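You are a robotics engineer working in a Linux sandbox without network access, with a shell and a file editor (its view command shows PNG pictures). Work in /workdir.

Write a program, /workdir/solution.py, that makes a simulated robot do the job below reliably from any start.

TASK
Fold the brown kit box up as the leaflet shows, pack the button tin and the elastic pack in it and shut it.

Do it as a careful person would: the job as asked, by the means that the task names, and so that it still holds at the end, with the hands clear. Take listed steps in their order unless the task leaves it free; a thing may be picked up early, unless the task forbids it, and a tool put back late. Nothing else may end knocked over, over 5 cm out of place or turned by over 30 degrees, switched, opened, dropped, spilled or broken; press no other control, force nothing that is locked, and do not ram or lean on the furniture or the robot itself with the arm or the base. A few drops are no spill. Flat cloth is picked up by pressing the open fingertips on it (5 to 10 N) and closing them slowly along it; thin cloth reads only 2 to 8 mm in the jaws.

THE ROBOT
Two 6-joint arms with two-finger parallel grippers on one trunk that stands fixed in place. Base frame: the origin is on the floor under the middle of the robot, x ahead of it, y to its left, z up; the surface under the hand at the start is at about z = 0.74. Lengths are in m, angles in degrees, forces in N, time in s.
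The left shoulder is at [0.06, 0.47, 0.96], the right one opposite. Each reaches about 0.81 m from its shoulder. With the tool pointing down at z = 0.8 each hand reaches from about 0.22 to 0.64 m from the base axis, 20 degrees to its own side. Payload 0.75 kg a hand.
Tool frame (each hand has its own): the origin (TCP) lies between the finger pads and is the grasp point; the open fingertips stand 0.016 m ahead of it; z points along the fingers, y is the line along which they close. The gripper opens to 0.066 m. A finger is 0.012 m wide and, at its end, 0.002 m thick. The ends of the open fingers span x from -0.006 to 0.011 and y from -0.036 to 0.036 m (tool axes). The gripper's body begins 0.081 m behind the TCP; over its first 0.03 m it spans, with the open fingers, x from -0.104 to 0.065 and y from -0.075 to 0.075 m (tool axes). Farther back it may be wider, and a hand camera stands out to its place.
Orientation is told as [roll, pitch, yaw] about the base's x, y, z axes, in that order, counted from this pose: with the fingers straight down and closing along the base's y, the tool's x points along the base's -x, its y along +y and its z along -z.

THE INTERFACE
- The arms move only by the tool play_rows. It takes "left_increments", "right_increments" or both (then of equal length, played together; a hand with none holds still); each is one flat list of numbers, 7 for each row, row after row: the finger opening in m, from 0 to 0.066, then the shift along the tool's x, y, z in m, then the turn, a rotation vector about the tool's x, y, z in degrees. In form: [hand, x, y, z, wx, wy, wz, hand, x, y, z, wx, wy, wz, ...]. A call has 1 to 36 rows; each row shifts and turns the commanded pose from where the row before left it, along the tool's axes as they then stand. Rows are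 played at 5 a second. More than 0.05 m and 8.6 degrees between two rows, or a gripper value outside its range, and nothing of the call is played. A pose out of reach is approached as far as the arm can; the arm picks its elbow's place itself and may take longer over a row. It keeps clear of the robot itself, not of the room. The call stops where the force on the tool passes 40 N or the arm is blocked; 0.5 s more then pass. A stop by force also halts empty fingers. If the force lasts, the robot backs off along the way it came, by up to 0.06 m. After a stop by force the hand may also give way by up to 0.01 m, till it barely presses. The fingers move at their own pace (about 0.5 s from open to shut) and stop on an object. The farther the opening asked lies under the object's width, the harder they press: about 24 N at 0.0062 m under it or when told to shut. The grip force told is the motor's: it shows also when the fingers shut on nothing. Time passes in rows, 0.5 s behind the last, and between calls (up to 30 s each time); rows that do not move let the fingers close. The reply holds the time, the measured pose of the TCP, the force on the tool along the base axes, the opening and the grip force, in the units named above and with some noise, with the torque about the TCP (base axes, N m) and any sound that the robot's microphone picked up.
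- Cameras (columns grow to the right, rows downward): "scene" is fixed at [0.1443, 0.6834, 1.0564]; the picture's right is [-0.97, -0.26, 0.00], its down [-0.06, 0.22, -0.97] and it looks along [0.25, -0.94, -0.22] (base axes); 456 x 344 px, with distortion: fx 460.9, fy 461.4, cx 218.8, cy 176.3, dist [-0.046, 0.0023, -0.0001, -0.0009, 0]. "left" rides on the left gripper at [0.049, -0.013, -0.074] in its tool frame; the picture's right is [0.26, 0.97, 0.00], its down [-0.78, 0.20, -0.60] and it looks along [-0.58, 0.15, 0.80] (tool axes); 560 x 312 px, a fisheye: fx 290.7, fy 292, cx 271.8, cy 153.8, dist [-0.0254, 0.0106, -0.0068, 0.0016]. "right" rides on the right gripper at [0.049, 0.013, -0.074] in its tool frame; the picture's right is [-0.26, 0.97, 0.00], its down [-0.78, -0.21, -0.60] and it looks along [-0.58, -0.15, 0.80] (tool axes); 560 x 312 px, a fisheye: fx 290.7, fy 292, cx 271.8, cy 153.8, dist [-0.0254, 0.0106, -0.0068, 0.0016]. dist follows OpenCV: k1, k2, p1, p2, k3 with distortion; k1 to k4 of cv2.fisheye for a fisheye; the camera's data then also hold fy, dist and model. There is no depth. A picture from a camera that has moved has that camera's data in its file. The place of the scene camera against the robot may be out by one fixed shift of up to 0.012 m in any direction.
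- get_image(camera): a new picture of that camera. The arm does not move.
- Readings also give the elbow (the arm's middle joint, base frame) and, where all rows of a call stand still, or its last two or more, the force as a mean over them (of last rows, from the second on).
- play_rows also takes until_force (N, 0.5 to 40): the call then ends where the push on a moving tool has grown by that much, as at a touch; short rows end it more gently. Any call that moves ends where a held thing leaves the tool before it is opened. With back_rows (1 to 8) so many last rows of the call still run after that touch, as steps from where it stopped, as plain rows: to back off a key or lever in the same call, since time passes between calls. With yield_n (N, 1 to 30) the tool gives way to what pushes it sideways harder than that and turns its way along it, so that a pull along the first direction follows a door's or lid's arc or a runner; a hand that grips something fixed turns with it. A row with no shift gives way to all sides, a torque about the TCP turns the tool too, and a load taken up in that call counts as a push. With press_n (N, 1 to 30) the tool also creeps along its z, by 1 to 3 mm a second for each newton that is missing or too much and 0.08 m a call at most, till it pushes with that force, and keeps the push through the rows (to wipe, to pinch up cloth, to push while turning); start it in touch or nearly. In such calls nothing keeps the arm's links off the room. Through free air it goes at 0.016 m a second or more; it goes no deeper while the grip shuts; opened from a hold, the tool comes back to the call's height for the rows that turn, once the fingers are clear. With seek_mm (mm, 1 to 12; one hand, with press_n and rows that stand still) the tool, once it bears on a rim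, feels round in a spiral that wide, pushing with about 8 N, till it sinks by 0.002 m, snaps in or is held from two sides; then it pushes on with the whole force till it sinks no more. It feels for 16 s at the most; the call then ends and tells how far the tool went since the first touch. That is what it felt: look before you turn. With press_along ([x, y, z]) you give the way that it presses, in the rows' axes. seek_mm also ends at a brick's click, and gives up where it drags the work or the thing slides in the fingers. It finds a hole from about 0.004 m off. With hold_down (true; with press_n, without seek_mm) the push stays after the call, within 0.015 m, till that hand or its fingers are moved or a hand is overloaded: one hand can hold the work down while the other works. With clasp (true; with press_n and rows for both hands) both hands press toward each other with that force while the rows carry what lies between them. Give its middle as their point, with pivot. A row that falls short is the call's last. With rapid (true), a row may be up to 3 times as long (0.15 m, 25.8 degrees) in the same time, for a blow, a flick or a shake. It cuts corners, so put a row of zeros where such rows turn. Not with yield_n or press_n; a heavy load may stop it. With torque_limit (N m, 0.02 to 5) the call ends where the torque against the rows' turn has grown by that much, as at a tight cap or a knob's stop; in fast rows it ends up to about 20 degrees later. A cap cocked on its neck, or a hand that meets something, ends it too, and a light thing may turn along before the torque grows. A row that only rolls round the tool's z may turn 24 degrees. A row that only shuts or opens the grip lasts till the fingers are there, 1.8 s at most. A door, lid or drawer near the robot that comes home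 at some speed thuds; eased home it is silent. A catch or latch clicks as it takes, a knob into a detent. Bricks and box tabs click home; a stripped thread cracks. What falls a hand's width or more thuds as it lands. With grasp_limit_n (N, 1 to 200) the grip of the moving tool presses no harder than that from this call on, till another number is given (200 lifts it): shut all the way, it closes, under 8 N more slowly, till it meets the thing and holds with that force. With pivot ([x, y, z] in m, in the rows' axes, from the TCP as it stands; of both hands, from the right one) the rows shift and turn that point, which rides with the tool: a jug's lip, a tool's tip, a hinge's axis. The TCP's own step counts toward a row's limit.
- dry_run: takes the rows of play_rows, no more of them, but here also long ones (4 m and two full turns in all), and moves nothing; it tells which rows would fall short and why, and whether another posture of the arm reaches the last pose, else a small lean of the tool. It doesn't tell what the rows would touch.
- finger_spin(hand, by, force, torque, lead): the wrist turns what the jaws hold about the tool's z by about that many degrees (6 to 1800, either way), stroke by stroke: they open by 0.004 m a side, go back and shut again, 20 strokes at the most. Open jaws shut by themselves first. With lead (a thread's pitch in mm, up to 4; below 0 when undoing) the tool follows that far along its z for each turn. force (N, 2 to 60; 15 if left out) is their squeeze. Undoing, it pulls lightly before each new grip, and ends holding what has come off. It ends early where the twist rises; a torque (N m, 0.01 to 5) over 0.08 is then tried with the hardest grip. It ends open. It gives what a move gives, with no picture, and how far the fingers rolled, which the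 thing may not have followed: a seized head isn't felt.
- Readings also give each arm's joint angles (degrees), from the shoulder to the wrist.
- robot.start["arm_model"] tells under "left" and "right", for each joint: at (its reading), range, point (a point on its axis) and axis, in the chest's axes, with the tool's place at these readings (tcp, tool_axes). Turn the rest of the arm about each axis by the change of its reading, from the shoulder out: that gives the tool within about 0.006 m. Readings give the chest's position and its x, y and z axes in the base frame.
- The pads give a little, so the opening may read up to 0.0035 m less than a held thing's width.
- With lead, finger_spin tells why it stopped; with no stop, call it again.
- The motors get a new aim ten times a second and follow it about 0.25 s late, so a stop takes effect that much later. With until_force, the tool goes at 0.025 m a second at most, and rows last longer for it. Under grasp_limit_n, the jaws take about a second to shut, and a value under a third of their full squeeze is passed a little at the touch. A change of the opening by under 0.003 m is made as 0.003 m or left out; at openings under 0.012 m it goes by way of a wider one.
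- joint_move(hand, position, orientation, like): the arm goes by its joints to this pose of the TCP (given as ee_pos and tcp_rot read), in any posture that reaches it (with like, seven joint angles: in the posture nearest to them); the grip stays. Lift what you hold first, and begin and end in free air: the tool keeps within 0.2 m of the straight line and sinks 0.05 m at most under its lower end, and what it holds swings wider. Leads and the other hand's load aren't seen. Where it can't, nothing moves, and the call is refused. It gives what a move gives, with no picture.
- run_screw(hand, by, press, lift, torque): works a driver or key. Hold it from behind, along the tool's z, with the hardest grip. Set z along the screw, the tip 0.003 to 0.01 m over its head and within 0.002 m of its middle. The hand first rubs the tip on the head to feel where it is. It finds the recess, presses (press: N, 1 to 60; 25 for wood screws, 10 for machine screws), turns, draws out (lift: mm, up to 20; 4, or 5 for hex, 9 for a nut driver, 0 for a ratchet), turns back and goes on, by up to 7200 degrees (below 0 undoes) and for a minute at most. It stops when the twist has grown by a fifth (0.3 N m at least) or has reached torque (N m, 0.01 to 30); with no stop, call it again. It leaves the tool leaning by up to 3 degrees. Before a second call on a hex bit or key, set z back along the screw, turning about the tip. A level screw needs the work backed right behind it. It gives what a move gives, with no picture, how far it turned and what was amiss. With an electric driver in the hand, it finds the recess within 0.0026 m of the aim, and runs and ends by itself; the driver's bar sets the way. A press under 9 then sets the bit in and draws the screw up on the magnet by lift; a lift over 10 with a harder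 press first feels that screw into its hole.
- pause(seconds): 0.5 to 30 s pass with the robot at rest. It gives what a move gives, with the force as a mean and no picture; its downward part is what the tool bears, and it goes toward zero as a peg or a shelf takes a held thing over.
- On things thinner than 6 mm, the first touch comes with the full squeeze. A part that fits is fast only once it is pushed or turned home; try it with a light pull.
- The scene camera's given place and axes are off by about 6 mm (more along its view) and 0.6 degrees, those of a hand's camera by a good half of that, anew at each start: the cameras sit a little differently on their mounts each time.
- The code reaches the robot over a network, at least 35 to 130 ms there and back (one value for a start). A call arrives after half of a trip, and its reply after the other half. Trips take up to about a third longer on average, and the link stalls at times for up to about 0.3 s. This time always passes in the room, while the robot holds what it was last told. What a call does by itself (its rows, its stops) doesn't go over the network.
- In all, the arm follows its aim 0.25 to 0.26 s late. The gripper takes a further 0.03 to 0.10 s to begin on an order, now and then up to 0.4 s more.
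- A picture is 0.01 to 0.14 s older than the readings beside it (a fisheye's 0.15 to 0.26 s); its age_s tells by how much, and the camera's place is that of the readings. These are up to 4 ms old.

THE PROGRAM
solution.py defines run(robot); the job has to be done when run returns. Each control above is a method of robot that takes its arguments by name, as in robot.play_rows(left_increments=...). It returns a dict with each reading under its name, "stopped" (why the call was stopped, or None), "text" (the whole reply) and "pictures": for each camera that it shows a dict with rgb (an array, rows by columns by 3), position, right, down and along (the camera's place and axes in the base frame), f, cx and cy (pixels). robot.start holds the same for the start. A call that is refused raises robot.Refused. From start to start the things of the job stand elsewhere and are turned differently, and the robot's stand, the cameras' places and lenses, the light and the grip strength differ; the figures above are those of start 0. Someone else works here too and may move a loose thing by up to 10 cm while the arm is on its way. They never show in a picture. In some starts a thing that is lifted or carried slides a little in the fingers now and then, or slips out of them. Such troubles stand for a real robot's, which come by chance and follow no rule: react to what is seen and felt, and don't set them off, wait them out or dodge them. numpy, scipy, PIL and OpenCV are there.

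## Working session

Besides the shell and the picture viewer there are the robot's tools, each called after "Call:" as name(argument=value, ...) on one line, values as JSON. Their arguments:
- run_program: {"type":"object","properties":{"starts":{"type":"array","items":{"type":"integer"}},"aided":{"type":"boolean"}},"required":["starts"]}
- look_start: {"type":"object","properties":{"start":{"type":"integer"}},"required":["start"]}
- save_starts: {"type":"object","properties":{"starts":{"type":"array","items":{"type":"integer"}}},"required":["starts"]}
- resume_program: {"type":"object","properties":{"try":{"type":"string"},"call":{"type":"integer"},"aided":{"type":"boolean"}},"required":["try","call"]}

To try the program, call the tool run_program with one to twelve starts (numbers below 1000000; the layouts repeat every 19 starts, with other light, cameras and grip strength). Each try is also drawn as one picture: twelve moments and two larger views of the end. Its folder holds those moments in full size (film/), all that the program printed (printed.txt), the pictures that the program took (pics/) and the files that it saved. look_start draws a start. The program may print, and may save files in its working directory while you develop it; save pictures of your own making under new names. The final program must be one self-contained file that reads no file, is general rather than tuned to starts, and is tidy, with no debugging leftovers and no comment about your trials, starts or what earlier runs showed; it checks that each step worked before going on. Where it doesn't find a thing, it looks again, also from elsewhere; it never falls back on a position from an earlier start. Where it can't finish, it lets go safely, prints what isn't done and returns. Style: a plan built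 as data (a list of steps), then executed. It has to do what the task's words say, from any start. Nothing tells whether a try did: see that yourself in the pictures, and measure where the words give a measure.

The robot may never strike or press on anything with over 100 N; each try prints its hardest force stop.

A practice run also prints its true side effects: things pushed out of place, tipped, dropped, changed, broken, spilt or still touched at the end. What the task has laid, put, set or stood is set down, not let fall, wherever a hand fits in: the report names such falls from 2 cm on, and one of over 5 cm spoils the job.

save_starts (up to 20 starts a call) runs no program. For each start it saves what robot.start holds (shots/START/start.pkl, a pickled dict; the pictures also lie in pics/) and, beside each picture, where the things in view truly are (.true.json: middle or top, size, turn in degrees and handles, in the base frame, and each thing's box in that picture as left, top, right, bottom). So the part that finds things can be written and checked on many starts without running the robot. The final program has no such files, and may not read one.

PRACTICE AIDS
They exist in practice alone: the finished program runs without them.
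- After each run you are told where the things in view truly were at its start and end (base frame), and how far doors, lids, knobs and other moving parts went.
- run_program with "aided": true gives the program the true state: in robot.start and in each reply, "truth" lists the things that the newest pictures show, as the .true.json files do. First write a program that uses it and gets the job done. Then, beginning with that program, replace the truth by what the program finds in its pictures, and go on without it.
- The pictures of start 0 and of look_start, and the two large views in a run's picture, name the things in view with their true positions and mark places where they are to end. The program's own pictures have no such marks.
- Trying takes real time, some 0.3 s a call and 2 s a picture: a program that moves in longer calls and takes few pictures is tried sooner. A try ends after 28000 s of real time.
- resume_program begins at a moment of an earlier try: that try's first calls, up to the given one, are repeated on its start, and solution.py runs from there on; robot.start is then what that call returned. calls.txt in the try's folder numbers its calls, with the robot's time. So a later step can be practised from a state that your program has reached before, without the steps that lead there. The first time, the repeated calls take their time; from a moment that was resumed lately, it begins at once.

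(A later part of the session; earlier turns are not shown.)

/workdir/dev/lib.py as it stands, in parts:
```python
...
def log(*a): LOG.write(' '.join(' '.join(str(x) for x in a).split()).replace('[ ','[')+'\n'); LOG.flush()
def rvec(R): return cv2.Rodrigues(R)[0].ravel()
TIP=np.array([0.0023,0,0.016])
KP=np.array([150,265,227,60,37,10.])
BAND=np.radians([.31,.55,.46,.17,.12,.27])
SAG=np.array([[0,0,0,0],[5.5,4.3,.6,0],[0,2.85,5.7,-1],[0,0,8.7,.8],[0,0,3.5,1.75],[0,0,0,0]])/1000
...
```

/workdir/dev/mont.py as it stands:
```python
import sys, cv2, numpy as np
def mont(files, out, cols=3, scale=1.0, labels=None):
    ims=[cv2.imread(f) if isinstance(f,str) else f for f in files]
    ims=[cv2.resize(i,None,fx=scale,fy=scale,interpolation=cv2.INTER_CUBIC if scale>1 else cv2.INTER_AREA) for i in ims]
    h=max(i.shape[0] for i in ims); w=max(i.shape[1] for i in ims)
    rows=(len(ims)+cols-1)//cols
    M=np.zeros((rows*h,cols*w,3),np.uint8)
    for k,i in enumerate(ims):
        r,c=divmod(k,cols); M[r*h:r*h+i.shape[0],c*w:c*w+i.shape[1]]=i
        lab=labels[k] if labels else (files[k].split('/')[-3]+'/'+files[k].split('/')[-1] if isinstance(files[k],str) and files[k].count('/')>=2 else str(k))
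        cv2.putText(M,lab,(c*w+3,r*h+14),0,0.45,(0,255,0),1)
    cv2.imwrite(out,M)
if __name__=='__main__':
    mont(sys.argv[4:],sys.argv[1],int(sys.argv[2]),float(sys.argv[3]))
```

Call:
resume_program(try="026_start6", call=11, aided=true)

```text
start 6: the program crashed; ended at 261 s after 171 calls; force stops 0; side effects: kit box is still touched; picture: runs/041_start6/film.png
truly, at the start (base frame, m): brown kit box middle [0.377, -0.12, 0.741], turned 161.0 degrees; button tin middle [0.428, 0.218, 0.755], turned 29.0 degrees; brown kit box inside top [0.377, -0.122, 0.743], turned 161.0 degrees; elastic pack middle [0.393, 0.294, 0.755], turned 20.0 degrees; notions tray middle [0.411, 0.256, 0.746], turned 25.0 degrees; brown kit box right side middle [0.262, -0.082, 0.741], turned to 0.0 degrees (shut 90.0, open 0.0); brown kit box front wall middle [0.412, -0.015, 0.741], turned to -0.0 degrees (shut 90.0, open 0.0); brown kit box right front ear middle [0.298, 0.025, 0.741], turned to -0.0 degrees (shut 90.0, open 0.0); brown kit box wall top middle [0.421, 0.011, 0.741], turned to -0.0 degrees (shut 90.0, open 0.0); brown kit box back wall middle [0.342, -0.226, 0.741], turned to -0.0 degrees (shut 90.0, open 0.0); brown kit box inner wall middle [0.43, 0.037, 0.741], turned to -0.0 degrees (shut 90.0, open 0.0); brown kit box right back ear middle [0.227, -0.187, 0.741], turned to 0.0 degrees (shut 90.0, open 0.0); brown kit box left side middle [0.492, -0.159, 0.741], turned to 0.0 degrees (shut 90.0, open 0.0); brown kit box left front ear middle [0.528, -0.052, 0.741], turned to -0.0 degrees (shut 90.0, open 0.0); brown kit box left back ear middle [0.457, -0.264, 0.741], turned to 0.0 degrees (shut 90.0, open 0.0); brown kit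 box lid middle [0.308, -0.326, 0.741], turned to -0.0 degrees (shut 90.0, open 0.0)
truly, at the end (base frame, m): brown kit box middle [0.398, -0.166, 0.741], turned -169.0 degrees; button tin middle [0.428, 0.218, 0.755], turned 29.0 degrees; brown kit box inside top [0.399, -0.167, 0.743], turned -169.0 degrees; elastic pack middle [0.393, 0.294, 0.755], turned 20.0 degrees; brown kit box front wall middle [0.378, -0.056, 0.742], turned to 0.4 degrees (shut 90.0, open 0.0); brown kit box right back ear middle [0.344, -0.265, 0.769], turned to 80.4 degrees (shut 90.0, open 0.0); brown kit box back wall middle [0.419, -0.275, 0.741], turned to 0.1 degrees (shut 90.0, open 0.0); brown kit box right side middle [0.301, -0.184, 0.766], turned to 84.1 degrees (shut 90.0, open 0.0); brown kit box wall top middle [0.373, -0.029, 0.742], turned to 0.7 degrees (shut 90.0, open 0.0); brown kit box left front ear middle [0.454, -0.061, 0.771], turned to 71.7 degrees (shut 90.0, open 0.0); brown kit box right front ear middle [0.27, -0.077, 0.765], turned to -21.4 degrees (shut 90.0, open 0.0); brown kit box inner wall middle [0.368, -0.002, 0.743], turned to 0.7 degrees (shut 90.0, open 0.0); brown kit box left side middle [0.497, -0.147, 0.766], turned to 79.8 degrees (shut 90.0, open 0.0); brown kit box left back ear middle [0.516, -0.256, 0.766], turned to 3.8 degrees (shut 90.0, open 0.0); brown kit box lid middle [0.438, -0.379, 0.742], turned to -0.1 degrees (shut 90.0, open 0.0); brown kit box right lid wing middle [0.33, -0.403, 0.742], turned to 0.3 degrees (shut 90.0, open 0.0)
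truly, parts that move: brown kit box right side turns from 90 (shut) to 0 (open) degrees: 0 at the start, 0 to 152.7 on the way, 84.1 at the end; brown kit box front wall turns from 90 (shut) to 0 (open) degrees: -0 at the start, -0 to 6.4 on the way, 0.4 at the end; brown kit box right front ear turns from 90 (shut) to 0 (open) degrees: -0 at the start, -48.3 to 0.3 on the way, -21.4 at the end; brown kit box wall top turns from 90 (shut) to 0 (open) degrees: -0 at the start, -0 to 8 on the way, 0.7 at the end; brown kit box back wall turns from 90 (shut) to 0 (open) degrees: -0 at the start, -0.4 to 0.8 on the way, 0.1 at the end; brown kit box inner wall turns from 90 (shut) to 0 (open) degrees: -0 at the start, -0 to 8.2 on the way, 0.7 at the end; brown kit box right back ear turns from 90 (shut) to 0 (open) degrees: 0 at the start, -52 to 143.8 on the way, 80.4 at the end; brown kit box left side turns from 90 (shut) to 0 (open) degrees: 0 at the start, 0 to 146.8 on the way, 79.8 at the end
Traceback (most recent call last):
  File "solution.py", line 440, in run
    roll(W); W.pic('scene'); W.pic('left'); W.cp('rolled'); W.save()
    ~~~~^^^
  File "solution.py", line 429, in roll
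    L.go((at(p,A,g,-1),A,g),speed=60,tag='T%d'%T); assert W.ang['F']>40
                                                          ^^^^^^^^^^^^^
AssertionError
```

```bash
cd /workdir && cat > dev/lg.sh <<'EOF'
#!/bin/bash
# lg.sh [grep -v pattern] [fields to drop]: compact log of the last run
cd /workdir; D=$(ls -d runs/* | tail -1); echo $D; grep -v -E "^(${1:-zzz})" $D/log.txt | sed -E "s/ m\[[-0-9 ]*\]//g; s/ (${2:-zzz})=[-0-9]*//g; s/ z0 y0 t0//"; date; python3 dev/mont.py v/a.png 3 0.9 $D/pics/*.png 2>/dev/null
EOF
chmod +x dev/lg.sh; dev/lg.sh 'down|slit|open |a50|away|out|carry|at |lift |under|lower|press|k0'
```

```text
runs/041_start6
hold l[-1 56 2] e[-1 1 0] f[6 -9 15] box -1 2 beL=1 sL=21
top r[43 -19 24] e[1 1 2] f[4 0 13] box -3 1 z0 y-1 t0 beL=-14 feL=-14 sL=142
wait box -3 1 z0 y-1 t0 beL=-28 feL=-28 sL=147
back r[93 -19 70] e[1 1 0] f[-2 0 -6] box -3 1 z0 y-1 t0 beL=-12 feL=-12 sL=86
grip r[98 -48 32] e[-1 2 0] f[-1 0 6] box 1 -2 beL=-12 feL=-12 sL=87
off r[99 -45 81] e[0 0 -2] f[-2 0 -5] box 0 0 beL=-12 feL=-12 sL=86
hold l[0 55 2] e[0 0 0] f[2 -5 20] box 0 0 beL=-12 beR=1 feL=-12 sL=85 sR=21
top r[-44 -16 23] e[-2 4 0] f[-16 -5 21] box 0 0 beL=-12 beR=-29 feL=-12 feR=-29 sL=85 sR=148
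wait box 1 1 beL=-12 beR=-52 feL=-12 feR=-48 sL=85 sR=153
back r[-89 -16 70] e[2 4 0] f[2 0 -6] box 1 1 beL=-12 beR=-26 feL=-12 feR=-25 sL=85 sR=89
sides box 0 0 beL=-12 beR=-26 feL=-12 feR=-25 sL=85 sR=89
CP sides 81
ear r[-62 -60 16] e[1 1 -1] f[6 -1 -5] box 13 8 z0 y3 t0 F=1 beL=-12 beR=143 feL=-12 feR=-25 sL=85 sR=82
wait box 13 8 z0 y3 t0 F=1 beL=-12 beR=144 feL=-12 feR=-25 sL=85 sR=82
back r[-64 -121 71] e[-1 2 0] f[7 1 -6] box 13 8 z0 y3 t0 F=1 beL=-12 beR=81 feL=-12 feR=-25 sL=85 sR=82
ear r[65 -58 19] e[1 3 0] f[-8 -3 4] box 13 8 z0 y3 t0 F=1 beL=4 beR=81 feL=-12 feR=-25 sL=80 sR=82
wait box 13 7 z0 y3 t0 F=1 beL=4 beR=81 feL=-12 feR=-25 sL=80 sR=82
back r[64 -118 72] e[0 3 -2] f[9 1 -6] box 13 7 z0 y3 t0 F=1 beL=4 beR=81 feL=-12 feR=-25 sL=80 sR=82
hold r[2 -47 2] e[2 3 0] f[-4 -5 23] box -1 -4 z0 y1 t0 F=1 beL=4 beR=81 feL=-12 feR=-25 sL=80 sR=82
ear l[67 59 23] e[0 -2 2] f[-11 13 5] box 1 1 F=1 beL=4 beR=81 feL=129 feR=-25 sL=80 sR=82
wait box 1 1 F=1 beL=4 beR=81 feL=129 feR=-25 sL=80 sR=82
back l[66 123 72] e[-1 -1 -5] f[8 -9 -6] box 1 1 F=1 beL=4 beR=81 feL=72 feR=-24 sL=80 sR=82
SHORT left hand would fall short: row 3, 4, 5 (row 3: the arm would meet the robot's body; short by 0.004 m and 0.0 degrees; no clear posture reac
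ear l[-58 87 31] e[7 26 10] f[-6 9 4] box 2 1 F=1 beL=4 beR=81 feL=72 feR=-21 sL=80 sR=82
wait box 2 1 F=1 beL=4 beR=81 feL=72 feR=-21 sL=80 sR=82
back l[-60 150 81] e[5 28 5] f[5 -8 -6] box 2 1 F=1 beL=4 beR=81 feL=72 feR=-21 sL=80 sR=82
ears box 2 1 F=1 beL=4 beR=81 feL=72 feR=-21 sL=80 sR=82
CP ears 127
grip r[-99 44 31] e[2 -1 -1] f[0 0 5] box 0 0 beL=4 beR=81 feL=72 feR=-21 sL=80 sR=85
shut l[-36 185 25] e[4 22 11] f[1 -3 4] box 1 2 z5 y1 t2 F=6 I=7 T=7 beL=4 beR=81 feL=72 feR=-21 sL=80 sR=84
off r[-102 43 88] e[0 0 0] f[1 -1 -5] box 1 3 z3 y0 t1 B=1 F=6 I=7 T=7 beL=4 beR=81 feL=72 feR=-21 sL=80 sR=84
STOP stopped in row 2 (left hand): the held thing left the tool; the commanded pose is now the measured one
k1.0 l[-87 187 27] e[1 1 1] f[-4 13 2] box -3 13 z0 y5 t0 I=1 T=1 beL=4 beR=80 feL=72 feR=-21 sL=80 sR=84
wait box -3 13 z0 y5 t0 I=1 T=1 beL=4 beR=80 feL=72 feR=-21 sL=80 sR=84
hold r[-19 -20 2] e[1 0 0] f[-5 -6 25] box 0 0 I=1 T=1 beL=4 beR=80 feL=72 feR=-21 sL=80 sR=84
depth 24.94556649263735
F60 l[-68 115 76] e[1 0 1] f[-6 19 0] box 1 1 I=1 T=1 beL=4 beR=80 feL=72 feR=-21 sL=80 sR=84
wait box 1 1 I=1 T=1 beL=4 beR=80 feL=72 feR=-21 sL=80 sR=84
off l[-70 148 99] e[-1 1 -4] f[5 -16 -3] box 1 1 z0 y1 t0 I=1 T=1 beL=4 beR=80 feL=72 feR=-21 sL=80 sR=84
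lifted box 0 0 I=1 T=1 beL=4 beR=80 feL=72 feR=-21 sL=80 sR=84
CP lifted 169
in l[-18 149 12] e[2 0 0] f[-6 8 4] box 0 0 I=1 T=1 beL=4 beR=80 feL=72 feR=-21 sL=80 sR=84
F95 l[-18 106 43] e[2 0 2] f[-6 12 3] box 0 0 I=1 T=1 beL=4 beR=80 feL=72 feR=-21 sL=80 sR=84
wait box 0 0 I=1 T=1 beL=4 beR=80 feL=72 feR=-21 sL=80 sR=84
free l[-20 152 44] e[0 1 -4] f[6 -12 -4] box 0 0 I=1 T=1 beL=4 beR=80 feL=72 feR=-21 sL=80 sR=84
J77 l[-19 98 62] e[1 0 1] f[-6 12 1] box 0 0 I=1 T=1 beL=4 beR=80 feL=72 feR=-21 sL=80 sR=84
J91 l[-19 88 54] e[1 0 2] f[-6 13 2] box 0 0 I=1 T=1 beL=4 beR=80 feL=72 feR=-21 sL=80 sR=84
T18 l[-19 77 47] e[1 1 2] f[-6 15 2] box 0 0 I=1 T=1 beL=4 beR=80 feL=72 feR=-21 sL=80 sR=84
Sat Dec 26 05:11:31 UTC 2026
```

```bash
cd /workdir; ls; ls dev
```

```text
dev
pics
runs
shots
solution.py
start0
v
base0.py
box.py
cal_out.pkl
cam0.py
e1.py
e10.py
e11.py
e12.py
e13.py
e14.py
e15.py
e16.py
e2.py
e3.py
e4.py
e5.py
e6.py
e7.py
e8.py
e9.py
e_cal.py
e_lag.py
e_sag.py
kin.py
last.sh
lg.sh
lib.py
mk.sh
mock.py
mont.py
reach.py
sagS.pkl
state.py
steps.py
t_cal.py
t_err.py
t_fing.py
t_lag.py
t_lay.py
t_sag.py
t_sag2.py
t_templ.py
vis.py
x.sh
xr.sh
```

```bash
cd /workdir; cat dev/lib.py; cat dev/box.py
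```

```text
import numpy as np, cv2, pickle, json
from cam0 import *
from vis import *
from kin import *
np.set_printoptions(precision=1, suppress=True, linewidth=200)
LOG=open('log.txt','w')
def log(*a): LOG.write(' '.join(' '.join(str(x) for x in a).split()).replace('[ ','[')+'\n'); LOG.flush()
def rvec(R): return cv2.Rodrigues(R)[0].ravel()
TIP=np.array([0.0023,0,0.016])
KP=np.array([150,265,227,60,37,10.])
BAND=np.radians([.31,.55,.46,.17,.12,.27])
SAG=np.array([[0,0,0,0],[5.5,4.3,.6,0],[0,2.85,5.7,-1],[0,0,8.7,.8],[0,0,3.5,1.75],[0,0,0,0]])/1000
def sag(h,q):
    p,R,ax,pt=fk(h,q,True); V=np.array([pt[2]-pt[0],pt[3]-pt[2],R[:,2]*.1,R[:,0]*.1])
    return (SAG*(ax@np.cross(V,[0,0,9.81]).T)).sum(1)
def aim(lean,toward,cam):
    """fingers lean (deg from straight down) pointing toward azimuth; tool x toward azimuth cam (deg in box frame, 0=+u, 90=+v)"""
    t=np.radians(toward)
    return rotm(np.radians(lean)*np.array([np.sin(t),-np.cos(t),0]))@Rz(np.radians(cam+180))@R0
def at(p,R,g,side):
    """middle tip position that puts the finger on tool side `side` (+-1) at p"""
    return np.array(p,float)-R[:,1]*side*g/2
class Hand:
    def __init__(s,W,name):
        s.W,s.name,s.robot=W,name,W.robot; st=s.robot.start
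        s.q=qread(name,st[name+'_joint angles']); s.read(st)
        s.p,s.R=fk(name,s.q+sag(name,s.q)); s.R=R0.copy(); s.slow=np.zeros(6); s.fast=np.zeros(6); s.dir=np.zeros(6); s.g=st[name+'_opening']; s.qd=s.q.copy(); s.comp=np.zeros(6); s.F=np.zeros(3)
        s.x=np.zeros(9); s.P=np.diag(np.r_[np.radians([.7,.7,.7,2.5,2,1.5]),.004,.004,.002]**2); s.loc=np.zeros(3)
    def mount(s,c):
        p,R=fk(s.name,s.q); sg=-1 if s.name=='left' else 1
        s.o0=R.T@(c['position']-p); s.A0=axes(c)@R; u,_,vt=np.linalg.svd(s.A0); s.A0=u@vt
        s.o,s.A,n=fit_fingers(c,s.o0,s.A0,s.g)
    def read(s,r):
        n=s.name; s.q=ik(n,np.array(r[n+'_ee_pos']),rpy(*r[n+'_tcp_rot']),qread(n,r[n+'_joint angles'])); s.f=np.array(r[n+'_ft_force']); s.open=r[n+'_opening']
    def true(s,q=None):
        p,R=fk(s.name,(s.q if q is None else q)+s.x[:6]); return p+s.x[6:]+s.loc,R
    def tip(s,q=None):
        p,R=s.true(q); Rb,tb=s.W.B; return Rb.T@(p+R@TIP-tb)*1000,Rb.T@R
    def emit(s,rows,g):
        Rb,tb=s.W.B
        p,R,ax,pt=fk(s.name,s.qd,True); s.qc=s.qd+sag(s.name,s.qd)+s.slow+s.fast+s.dir*BAND+np.cross(ax,p+R@TIP-pt)@(Rb@s.F)/KP; p,R=fk(s.name,s.qc)
        n=max(1,int(np.ceil(max(np.linalg.norm(p-s.p)/0.048,np.degrees(np.linalg.norm(rvec(s.R.T@R)))/8.4))))
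        rv=rvec(s.R.T@R)/n; d=(p-s.p)/n
        for i in range(n): rows.append([g,*(s.R.T@d),*np.degrees(rv)]); s.R=s.R@rotm(rv)
        s.p,s.R=p,R
    def plan(s,way,speed=150,turn=35,ff=1,push=None):
        """way: list of (tip mm, R or None, opening mm or None) in box frame"""
        Rb,tb=s.W.B; t0,Ra=s.tip(s.qd); rows=[]; g=s.g
        for i,w in enumerate(way):
            t1=np.array(w[0],float); R1=Ra if len(w)<2 or w[1] is None else w[1]
            if len(w)>2 and w[2] is not None: g=w[2]/1000
            R=Rb@R1; q0=s.qd+s.x[:6]; q1=ik(s.name,Rb@t1/1000+tb-R@TIP-s.x[6:]-s.loc,R,np.array([0,0,0,0,1.5,0]),True)
            ro=np.degrees(np.linalg.norm(rvec(Ra.T@R1)))
            T=max(np.linalg.norm(t1-t0)/speed,ro/turn,np.degrees(np.abs(q1-q0)[3:].max())/max(75,turn)); n=max(1,int(np.ceil(T*5-0.01)))
            ks=list(np.arange(1,n+1)/n)
            if i==len(way)-1 and max(np.linalg.norm(t1-t0)/n/6,ro/n/2)>1: ks=ks[:-1]+[1-.45/n,1-.17/n,1-.05/n,1]
            Fa=s.F; Fb=np.array(w[3],float) if len(w)>3 else Fa
            for k in ks:
                s.F=Fa+(Fb-Fa)*k
                q=q0+(q1-q0)*k; want=Rb@(t0+(t1-t0)*k)/1000+tb-s.x[6:]-s.loc
                for it in range(5):
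                    p,R,ax,pt=fk(s.name,q,True); p=p+R@TIP; J=np.cross(ax[:3],p-pt[:3]).T; q[:3]+=np.linalg.solve(J.T@J+1e-5*np.eye(3),J.T@(want-p))
                q=q-s.x[:6]
                if (q<LIM[:,0]).any() or (q>LIM[:,1]).any() or q[2]<0.45 or q[4]<.15: log('LIMIT',s.name,np.degrees(q),t1); raise SystemExit
                s.dir=np.clip(s.dir+(q-s.qd)/np.radians(.05),-1,1); s.fast*=np.exp(-np.abs(q-s.qd).max()/.15); s.qd=q; s.emit(rows,g)
            t0,Ra=t1,R1
        s.g=g
        if push is not None:
            F0=s.F
            for k in (1,2,3): s.F=F0+(np.array(push)-F0)*k/3; s.emit(rows,g)
        return rows
    def settle(s,tol):
        for i in range(6):
            e=s.tip()[0]-s.tip(s.qd)[0]; dq=s.qd-s.q
            if np.linalg.norm(e)<tol: break
            sg=np.sign(dq); act=np.abs(dq)*[.45,.45,.35,.2,.2,.02]>.0002
            same=act&(sg*s.dir>.9); rev=act&~same
            s.fast+=np.where(act,dq,0)-np.where(rev,.25*sg*BAND,0); s.dir=np.where(act,sg,s.dir)
            rows=[]; s.emit(rows,s.g); s.W.play({s.name:rows},free=False)
    def go(s,*way,tag='',speed=150,turn=35,ff=1,push=None,tol=None,**kw):
        r=s.W.play({s.name:s.plan(way,speed,turn,ff,push)},free=bool(tol),**kw)
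        if tol:
            s.learn(); s.settle(tol)
        s.W.report(tag,s); return r
    def sync(h): h.p,h.R=fk(h.name,h.q+sag(h.name,h.q)+h.slow); h.qd=h.q.copy(); h.dir[:]=0; h.fast[:]=0; h.F=np.zeros(3)
    def learn(s):
        d=.25*np.clip(s.qd-s.q+s.fast,-.01,.01); s.slow+=d; s.fast-=d
    def look(s,fit=True):
        c=s.W.pic(s.name)
        if not fit: return
        Rb,tb=s.W.B; p,R=s.true(); At=s.A@R.T; eye=p+R@s.o; dbg={}
        Rc,tc,n,m=fit_flat(c,At@Rb,At@(tb-eye),radii=(30,18,10,5,3,3),dbg=dbg)
        eye=Rb@(-Rc.T@tc)+tb; Rt=(Rc@Rb.T).T@s.A; pt=eye-Rt@s.o
        s.loc[:]=0; p,R,ax,pts=fk(s.name,s.q+s.x[:6],True)
        J=np.r_[np.c_[np.cross(ax,p-pts).T,np.eye(3)],np.c_[ax.T,np.zeros((3,3))]]
        y=np.r_[pt-p-s.x[6:],rvec(Rt@R.T)]; N=np.diag(np.r_[[.0012]*3,[.005]*3]**2)
        if n>40:
            K=s.P@J.T@np.linalg.inv(J@s.P@J.T+N); s.x=s.x+K@y; s.P=s.P-K@J@s.P
        log('look',s.name,n,round(m,2),'innov',y[:3]*1000,np.degrees(y[3:]),'x',np.degrees(s.x[:6]),s.x[6:]*1000)
NAMES={'left side':'sL','right side':'sR','left front ear':'feL','right front ear':'feR','left back ear':'beL','right back ear':'beR','front wall':'F','wall top':'T','inner wall':'I','back wall':'B','lid':'Lid','left lid wing':'wL','right lid wing':'wR','lid flap':'Fl'}
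class World:
    def __init__(s,robot):
        s.robot=robot; s.truth=robot.start['truth']; s.ang={}; s.pics=[]; s.lag=[]; s.n=0; s.cps={}
        if 'STATE' in globals():
            d=pickle.loads(bytes.fromhex(STATE)); s.B=d['B']; s.n=d['n']; s.ang=d['ang']; s.L,s.R=Hand.__new__(Hand),Hand.__new__(Hand)
            for h,k in ((s.L,'L'),(s.R,'R')): h.__dict__.update(d[k]); h.W,h.robot=s,robot
            return
        s.B=box_pose(s.truth)
        s.L,s.R=Hand(s,'left'),Hand(s,'right'); s.pics=[]; s.lag=[]
        for h in (s.L,s.R):
            if h.name in robot.start['pictures']: h.mount(robot.start['pictures'][h.name])
    def play(s,rows,free=False,**kw):
        n=max(map(len,rows.values()))
        for r in rows.values(): r+=[[r[-1][0]]+[0]*6]*(n-len(r))
        for i in range(0,n,36):
            if n>2:
                s.n+=1; tx=s.robot.dry_run(**{h+'_increments':[float(x) for row in v[i:i+36] for x in row] for h,v in rows.items()})['text']
                if 'short' in tx: log('SHORT',tx[:40],tx[tx.find('('):][:100])
            s.n+=1; r=s.robot.play_rows(**{h+'_increments':[float(x) for row in v[i:i+36] for x in row] for h,v in rows.items()},**kw)
            q0={h.name:h.q for h in (s.L,s.R)}; s.L.read(r); s.R.read(r); s.last=r; s.lag+=[dict(h=h.name,q0=q0[h.name],q=h.q,qc=h.qc,qd=h.qd,F=h.F,free=free,dir=h.dir,f=h.f,m=r[h.name+'_moment'],n=n) for h in (s.L,s.R) if h.name in rows and i+36>=n]; s.truth=r['truth']
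            if r['stopped']:
                log('STOP',r['stopped'])
                for h in (s.L,s.R):
                    h.sync()
                break
        return r
    def both(s,l,r,tag='',**kw):
        s.play({'left':s.L.plan(l,**kw),'right':s.R.plan(r,**kw)},free=True); s.L.learn(); s.R.learn(); s.report(tag,s.L,s.R)
    def pic(s,c):
        s.n+=1; r=s.robot.get_image(camera=c); s.truth=r['truth']; p=r['pictures'][c]
        s.pics.append(dict(cam=c,pic=p,truth=s.truth,B=s.B,hands={h.name:dict(q=h.q,x=h.x,o=h.o,A=h.A,g=h.open) for h in (s.L,s.R)})); return p
    def state(s):
        new={NAMES[t['name'][14:]]:t['now'] for t in s.truth if 'now' in t}; s.ang.update(new)
        b=[t for t in s.truth if t['name']=='brown kit box']
        if b:
            Rb,tb=box_pose(s.truth); d=s.B[0].T@(tb-s.B[1])*1000
            bs='box %.0f %.0f z%.0f y%.0f t%.0f'%(d[0],d[1],b[0]['centre'][2]*1000-741,np.degrees(rvec(s.B[0].T@Rb)[2]),b[0].get('tilt',0))
        else: bs=''
        return bs+' '+' '.join('%s=%.0f'%(k,v) for k,v in sorted(new.items()) if abs(v)>0.5)
    def report(s,tag,*hs):
        if not tag: s.state(); return
        ex=[l for l in s.last['text'].split('\n') if 'sound' in l or 'heard' in l]
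        log(tag.ljust(6),' '.join('%s%s e%s f%s m%s'%(h.name[0],h.tip()[0].round(0).astype(int),(h.tip()[0]-h.tip(h.qd)[0]).round(0).astype(int),h.f.round(0).astype(int),(np.array(s.last[h.name+'_moment'])*100).round().astype(int)) for h in hs),s.state(),*ex)
    def cp(s,name):
        s.wait(0.5,name); f=lambda h:{k:v for k,v in h.__dict__.items() if k not in('W','robot')}
        s.cps[name]=dict(B=s.B,n=s.n,ang=s.ang,L=f(s.L),R=f(s.R)); open('cp_%s.txt'%name,'w').write(pickle.dumps(s.cps[name]).hex()); log('CP',name,s.n)
    def rebox(s,*xy): s.B=box_pose(s.truth)
    def wait(s,t,tag='wait'):
        s.n+=1; s.last=s.robot.pause(seconds=t); s.truth=s.last['truth']; s.L.read(s.last); s.R.read(s.last); s.report(tag)
    def calibrate(s):
        L,R=s.L,s.R
        s.both([((-60,330,200),aim(0,0,180),66)],[((-30,-60,200),aim(0,0,180))]); R.look()
        R.go(((-30,-40,130),aim(20,120,-90)),tol=9); R.look()
        R.go(((-60,-40,130),aim(25,0,-130)),tol=9); R.look()
        s.both([((-30,60,150),aim(25,-90,180))],[((-50,-260,170),aim(0,0,-120))]); L.look()
        L.go(((-20,20,130),aim(30,-70,90)),tol=9); L.look()
    def save(s): pickle.dump(s.pics,open('pics.pkl','wb')); pickle.dump(s.lag,open('lag.pkl','wb'))

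def about(p,R,piv,axis,deg):
    M=rotm(np.array(axis,float)*np.radians(deg)); piv=np.array(piv,float)
    return piv+M@(np.array(p,float)-piv),M@R
def frame(name,ang):
    """(R,t): flat coordinates of a panel -> box frame"""
    par,pt,ax,_=PANELS[name]
    if par is None: return np.eye(3),np.zeros(3)
    R,t=frame(par,ang); M=rotm(np.radians(ang.get(name,0))*np.array([*ax,0.])); p=np.array([*pt,HALF])
    return R@M,t+R@(p-M@p)
def spot(name,ang,u,v,w=0):
    R,t=frame(name,ang); return R@[u,v,w]+t,R
def finger(g,side,depth):
    return np.array([(x,side*(g/2+y),-d) for d in (0,depth) for x in (-4.9-.364*d,4.9+.23*d) for y in (.087*d,2+.364*d)])
def touch(p,n,R,g,side,depth,bite=0):
    """middle tip so that finger `side` lies against the plane (p, outward normal n), its tip beside p"""
    V=(finger(g,side,depth) if g>3 else np.r_[finger(g,1,depth),finger(g,-1,depth)])@R.T; m=p-R[:,1]*side*g/2
    return m+n*(((p-m-V)@n).max()-bite)
LONG={'sL':'sideL','sR':'sideR','feL':'fearL','feR':'fearR','beL':'bearL','beR':'bearR','F':'front','T':'top','I':'inner','B':'back','Lid':'lid','wL':'wingL','wR':'wingR','Fl':'flap'}
def angles(W): return {LONG[k]:v for k,v in W.ang.items()}
def press(h,p,A,g,f,tag='press'):
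    p=np.array(p,float); h.go((p+[0,0,12],A,g),speed=120); h.go((p,),speed=30,push=(0,0,-f))
    h.loc=h.loc+[0,0,(2-h.tip()[0][2])/1000]; h.go((p*[1,1,0]+[0,0,2],),tag=tag)
def unpress(h,up=60,back=(0,0)):
    t=h.tip(h.qd)[0]; h.W.play({h.name:h.plan([(t,)],push=(0,0,0))+h.plan([(t+[0,0,15],),(t+[*back,up],)])})
def carry(W,h,x,y,yaw=0,lift=4):
    Rb,tb=W.B; t,A=h.tip(); a=Rb.T@(np.array([x,y,.74])-tb)*1000; rv=rvec(Rb.T@Rz(np.radians(yaw))); up=np.array([0,0,lift])
    h.go((t+up,A),*[(a*k+rotm(rv*k)@t+up,rotm(rv*k)@A) for k in (.5,1)],(a+rotm(rv)@t,),speed=70,turn=20,tag='carry')
    W.rebox(); log('at',W.B[1]*1000,np.degrees(rvec(W.B[0])[2]),'open',h.open)

def lay(name,ang,u,v,A,g=0,side=0,bite=0):
    """middle tip so that the finger (side 0: both) lies against the panel's outer face with its tip over (u, v)"""
    R,t=frame(name,ang); d=np.repeat(np.arange(0,70,2.),10); k=np.tile(np.repeat(np.linspace(0,1,5),2),35); o=np.tile([0,1],175)
    P=np.concatenate([np.c_[(-4.9-.364*d)*(1-k)+(4.9+.23*d)*k,sd*(g/2+np.where(o,2+.364*d,.087*d)),-d] for sd in ((side,) if side else (-1,1))])
    m=np.array([u,v,0.])-R.T@A[:,1]*side*g/2; Q=m+P@(R.T@A).T; poly=np.float32(PANELS[name][3])
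    ins=np.array([cv2.pointPolygonTest(poly,(float(a),float(b)),False)>=0 for a,b in Q[:,:2]])
    m[2]-=Q[ins,2].max()-bite
    return R@m+t
```

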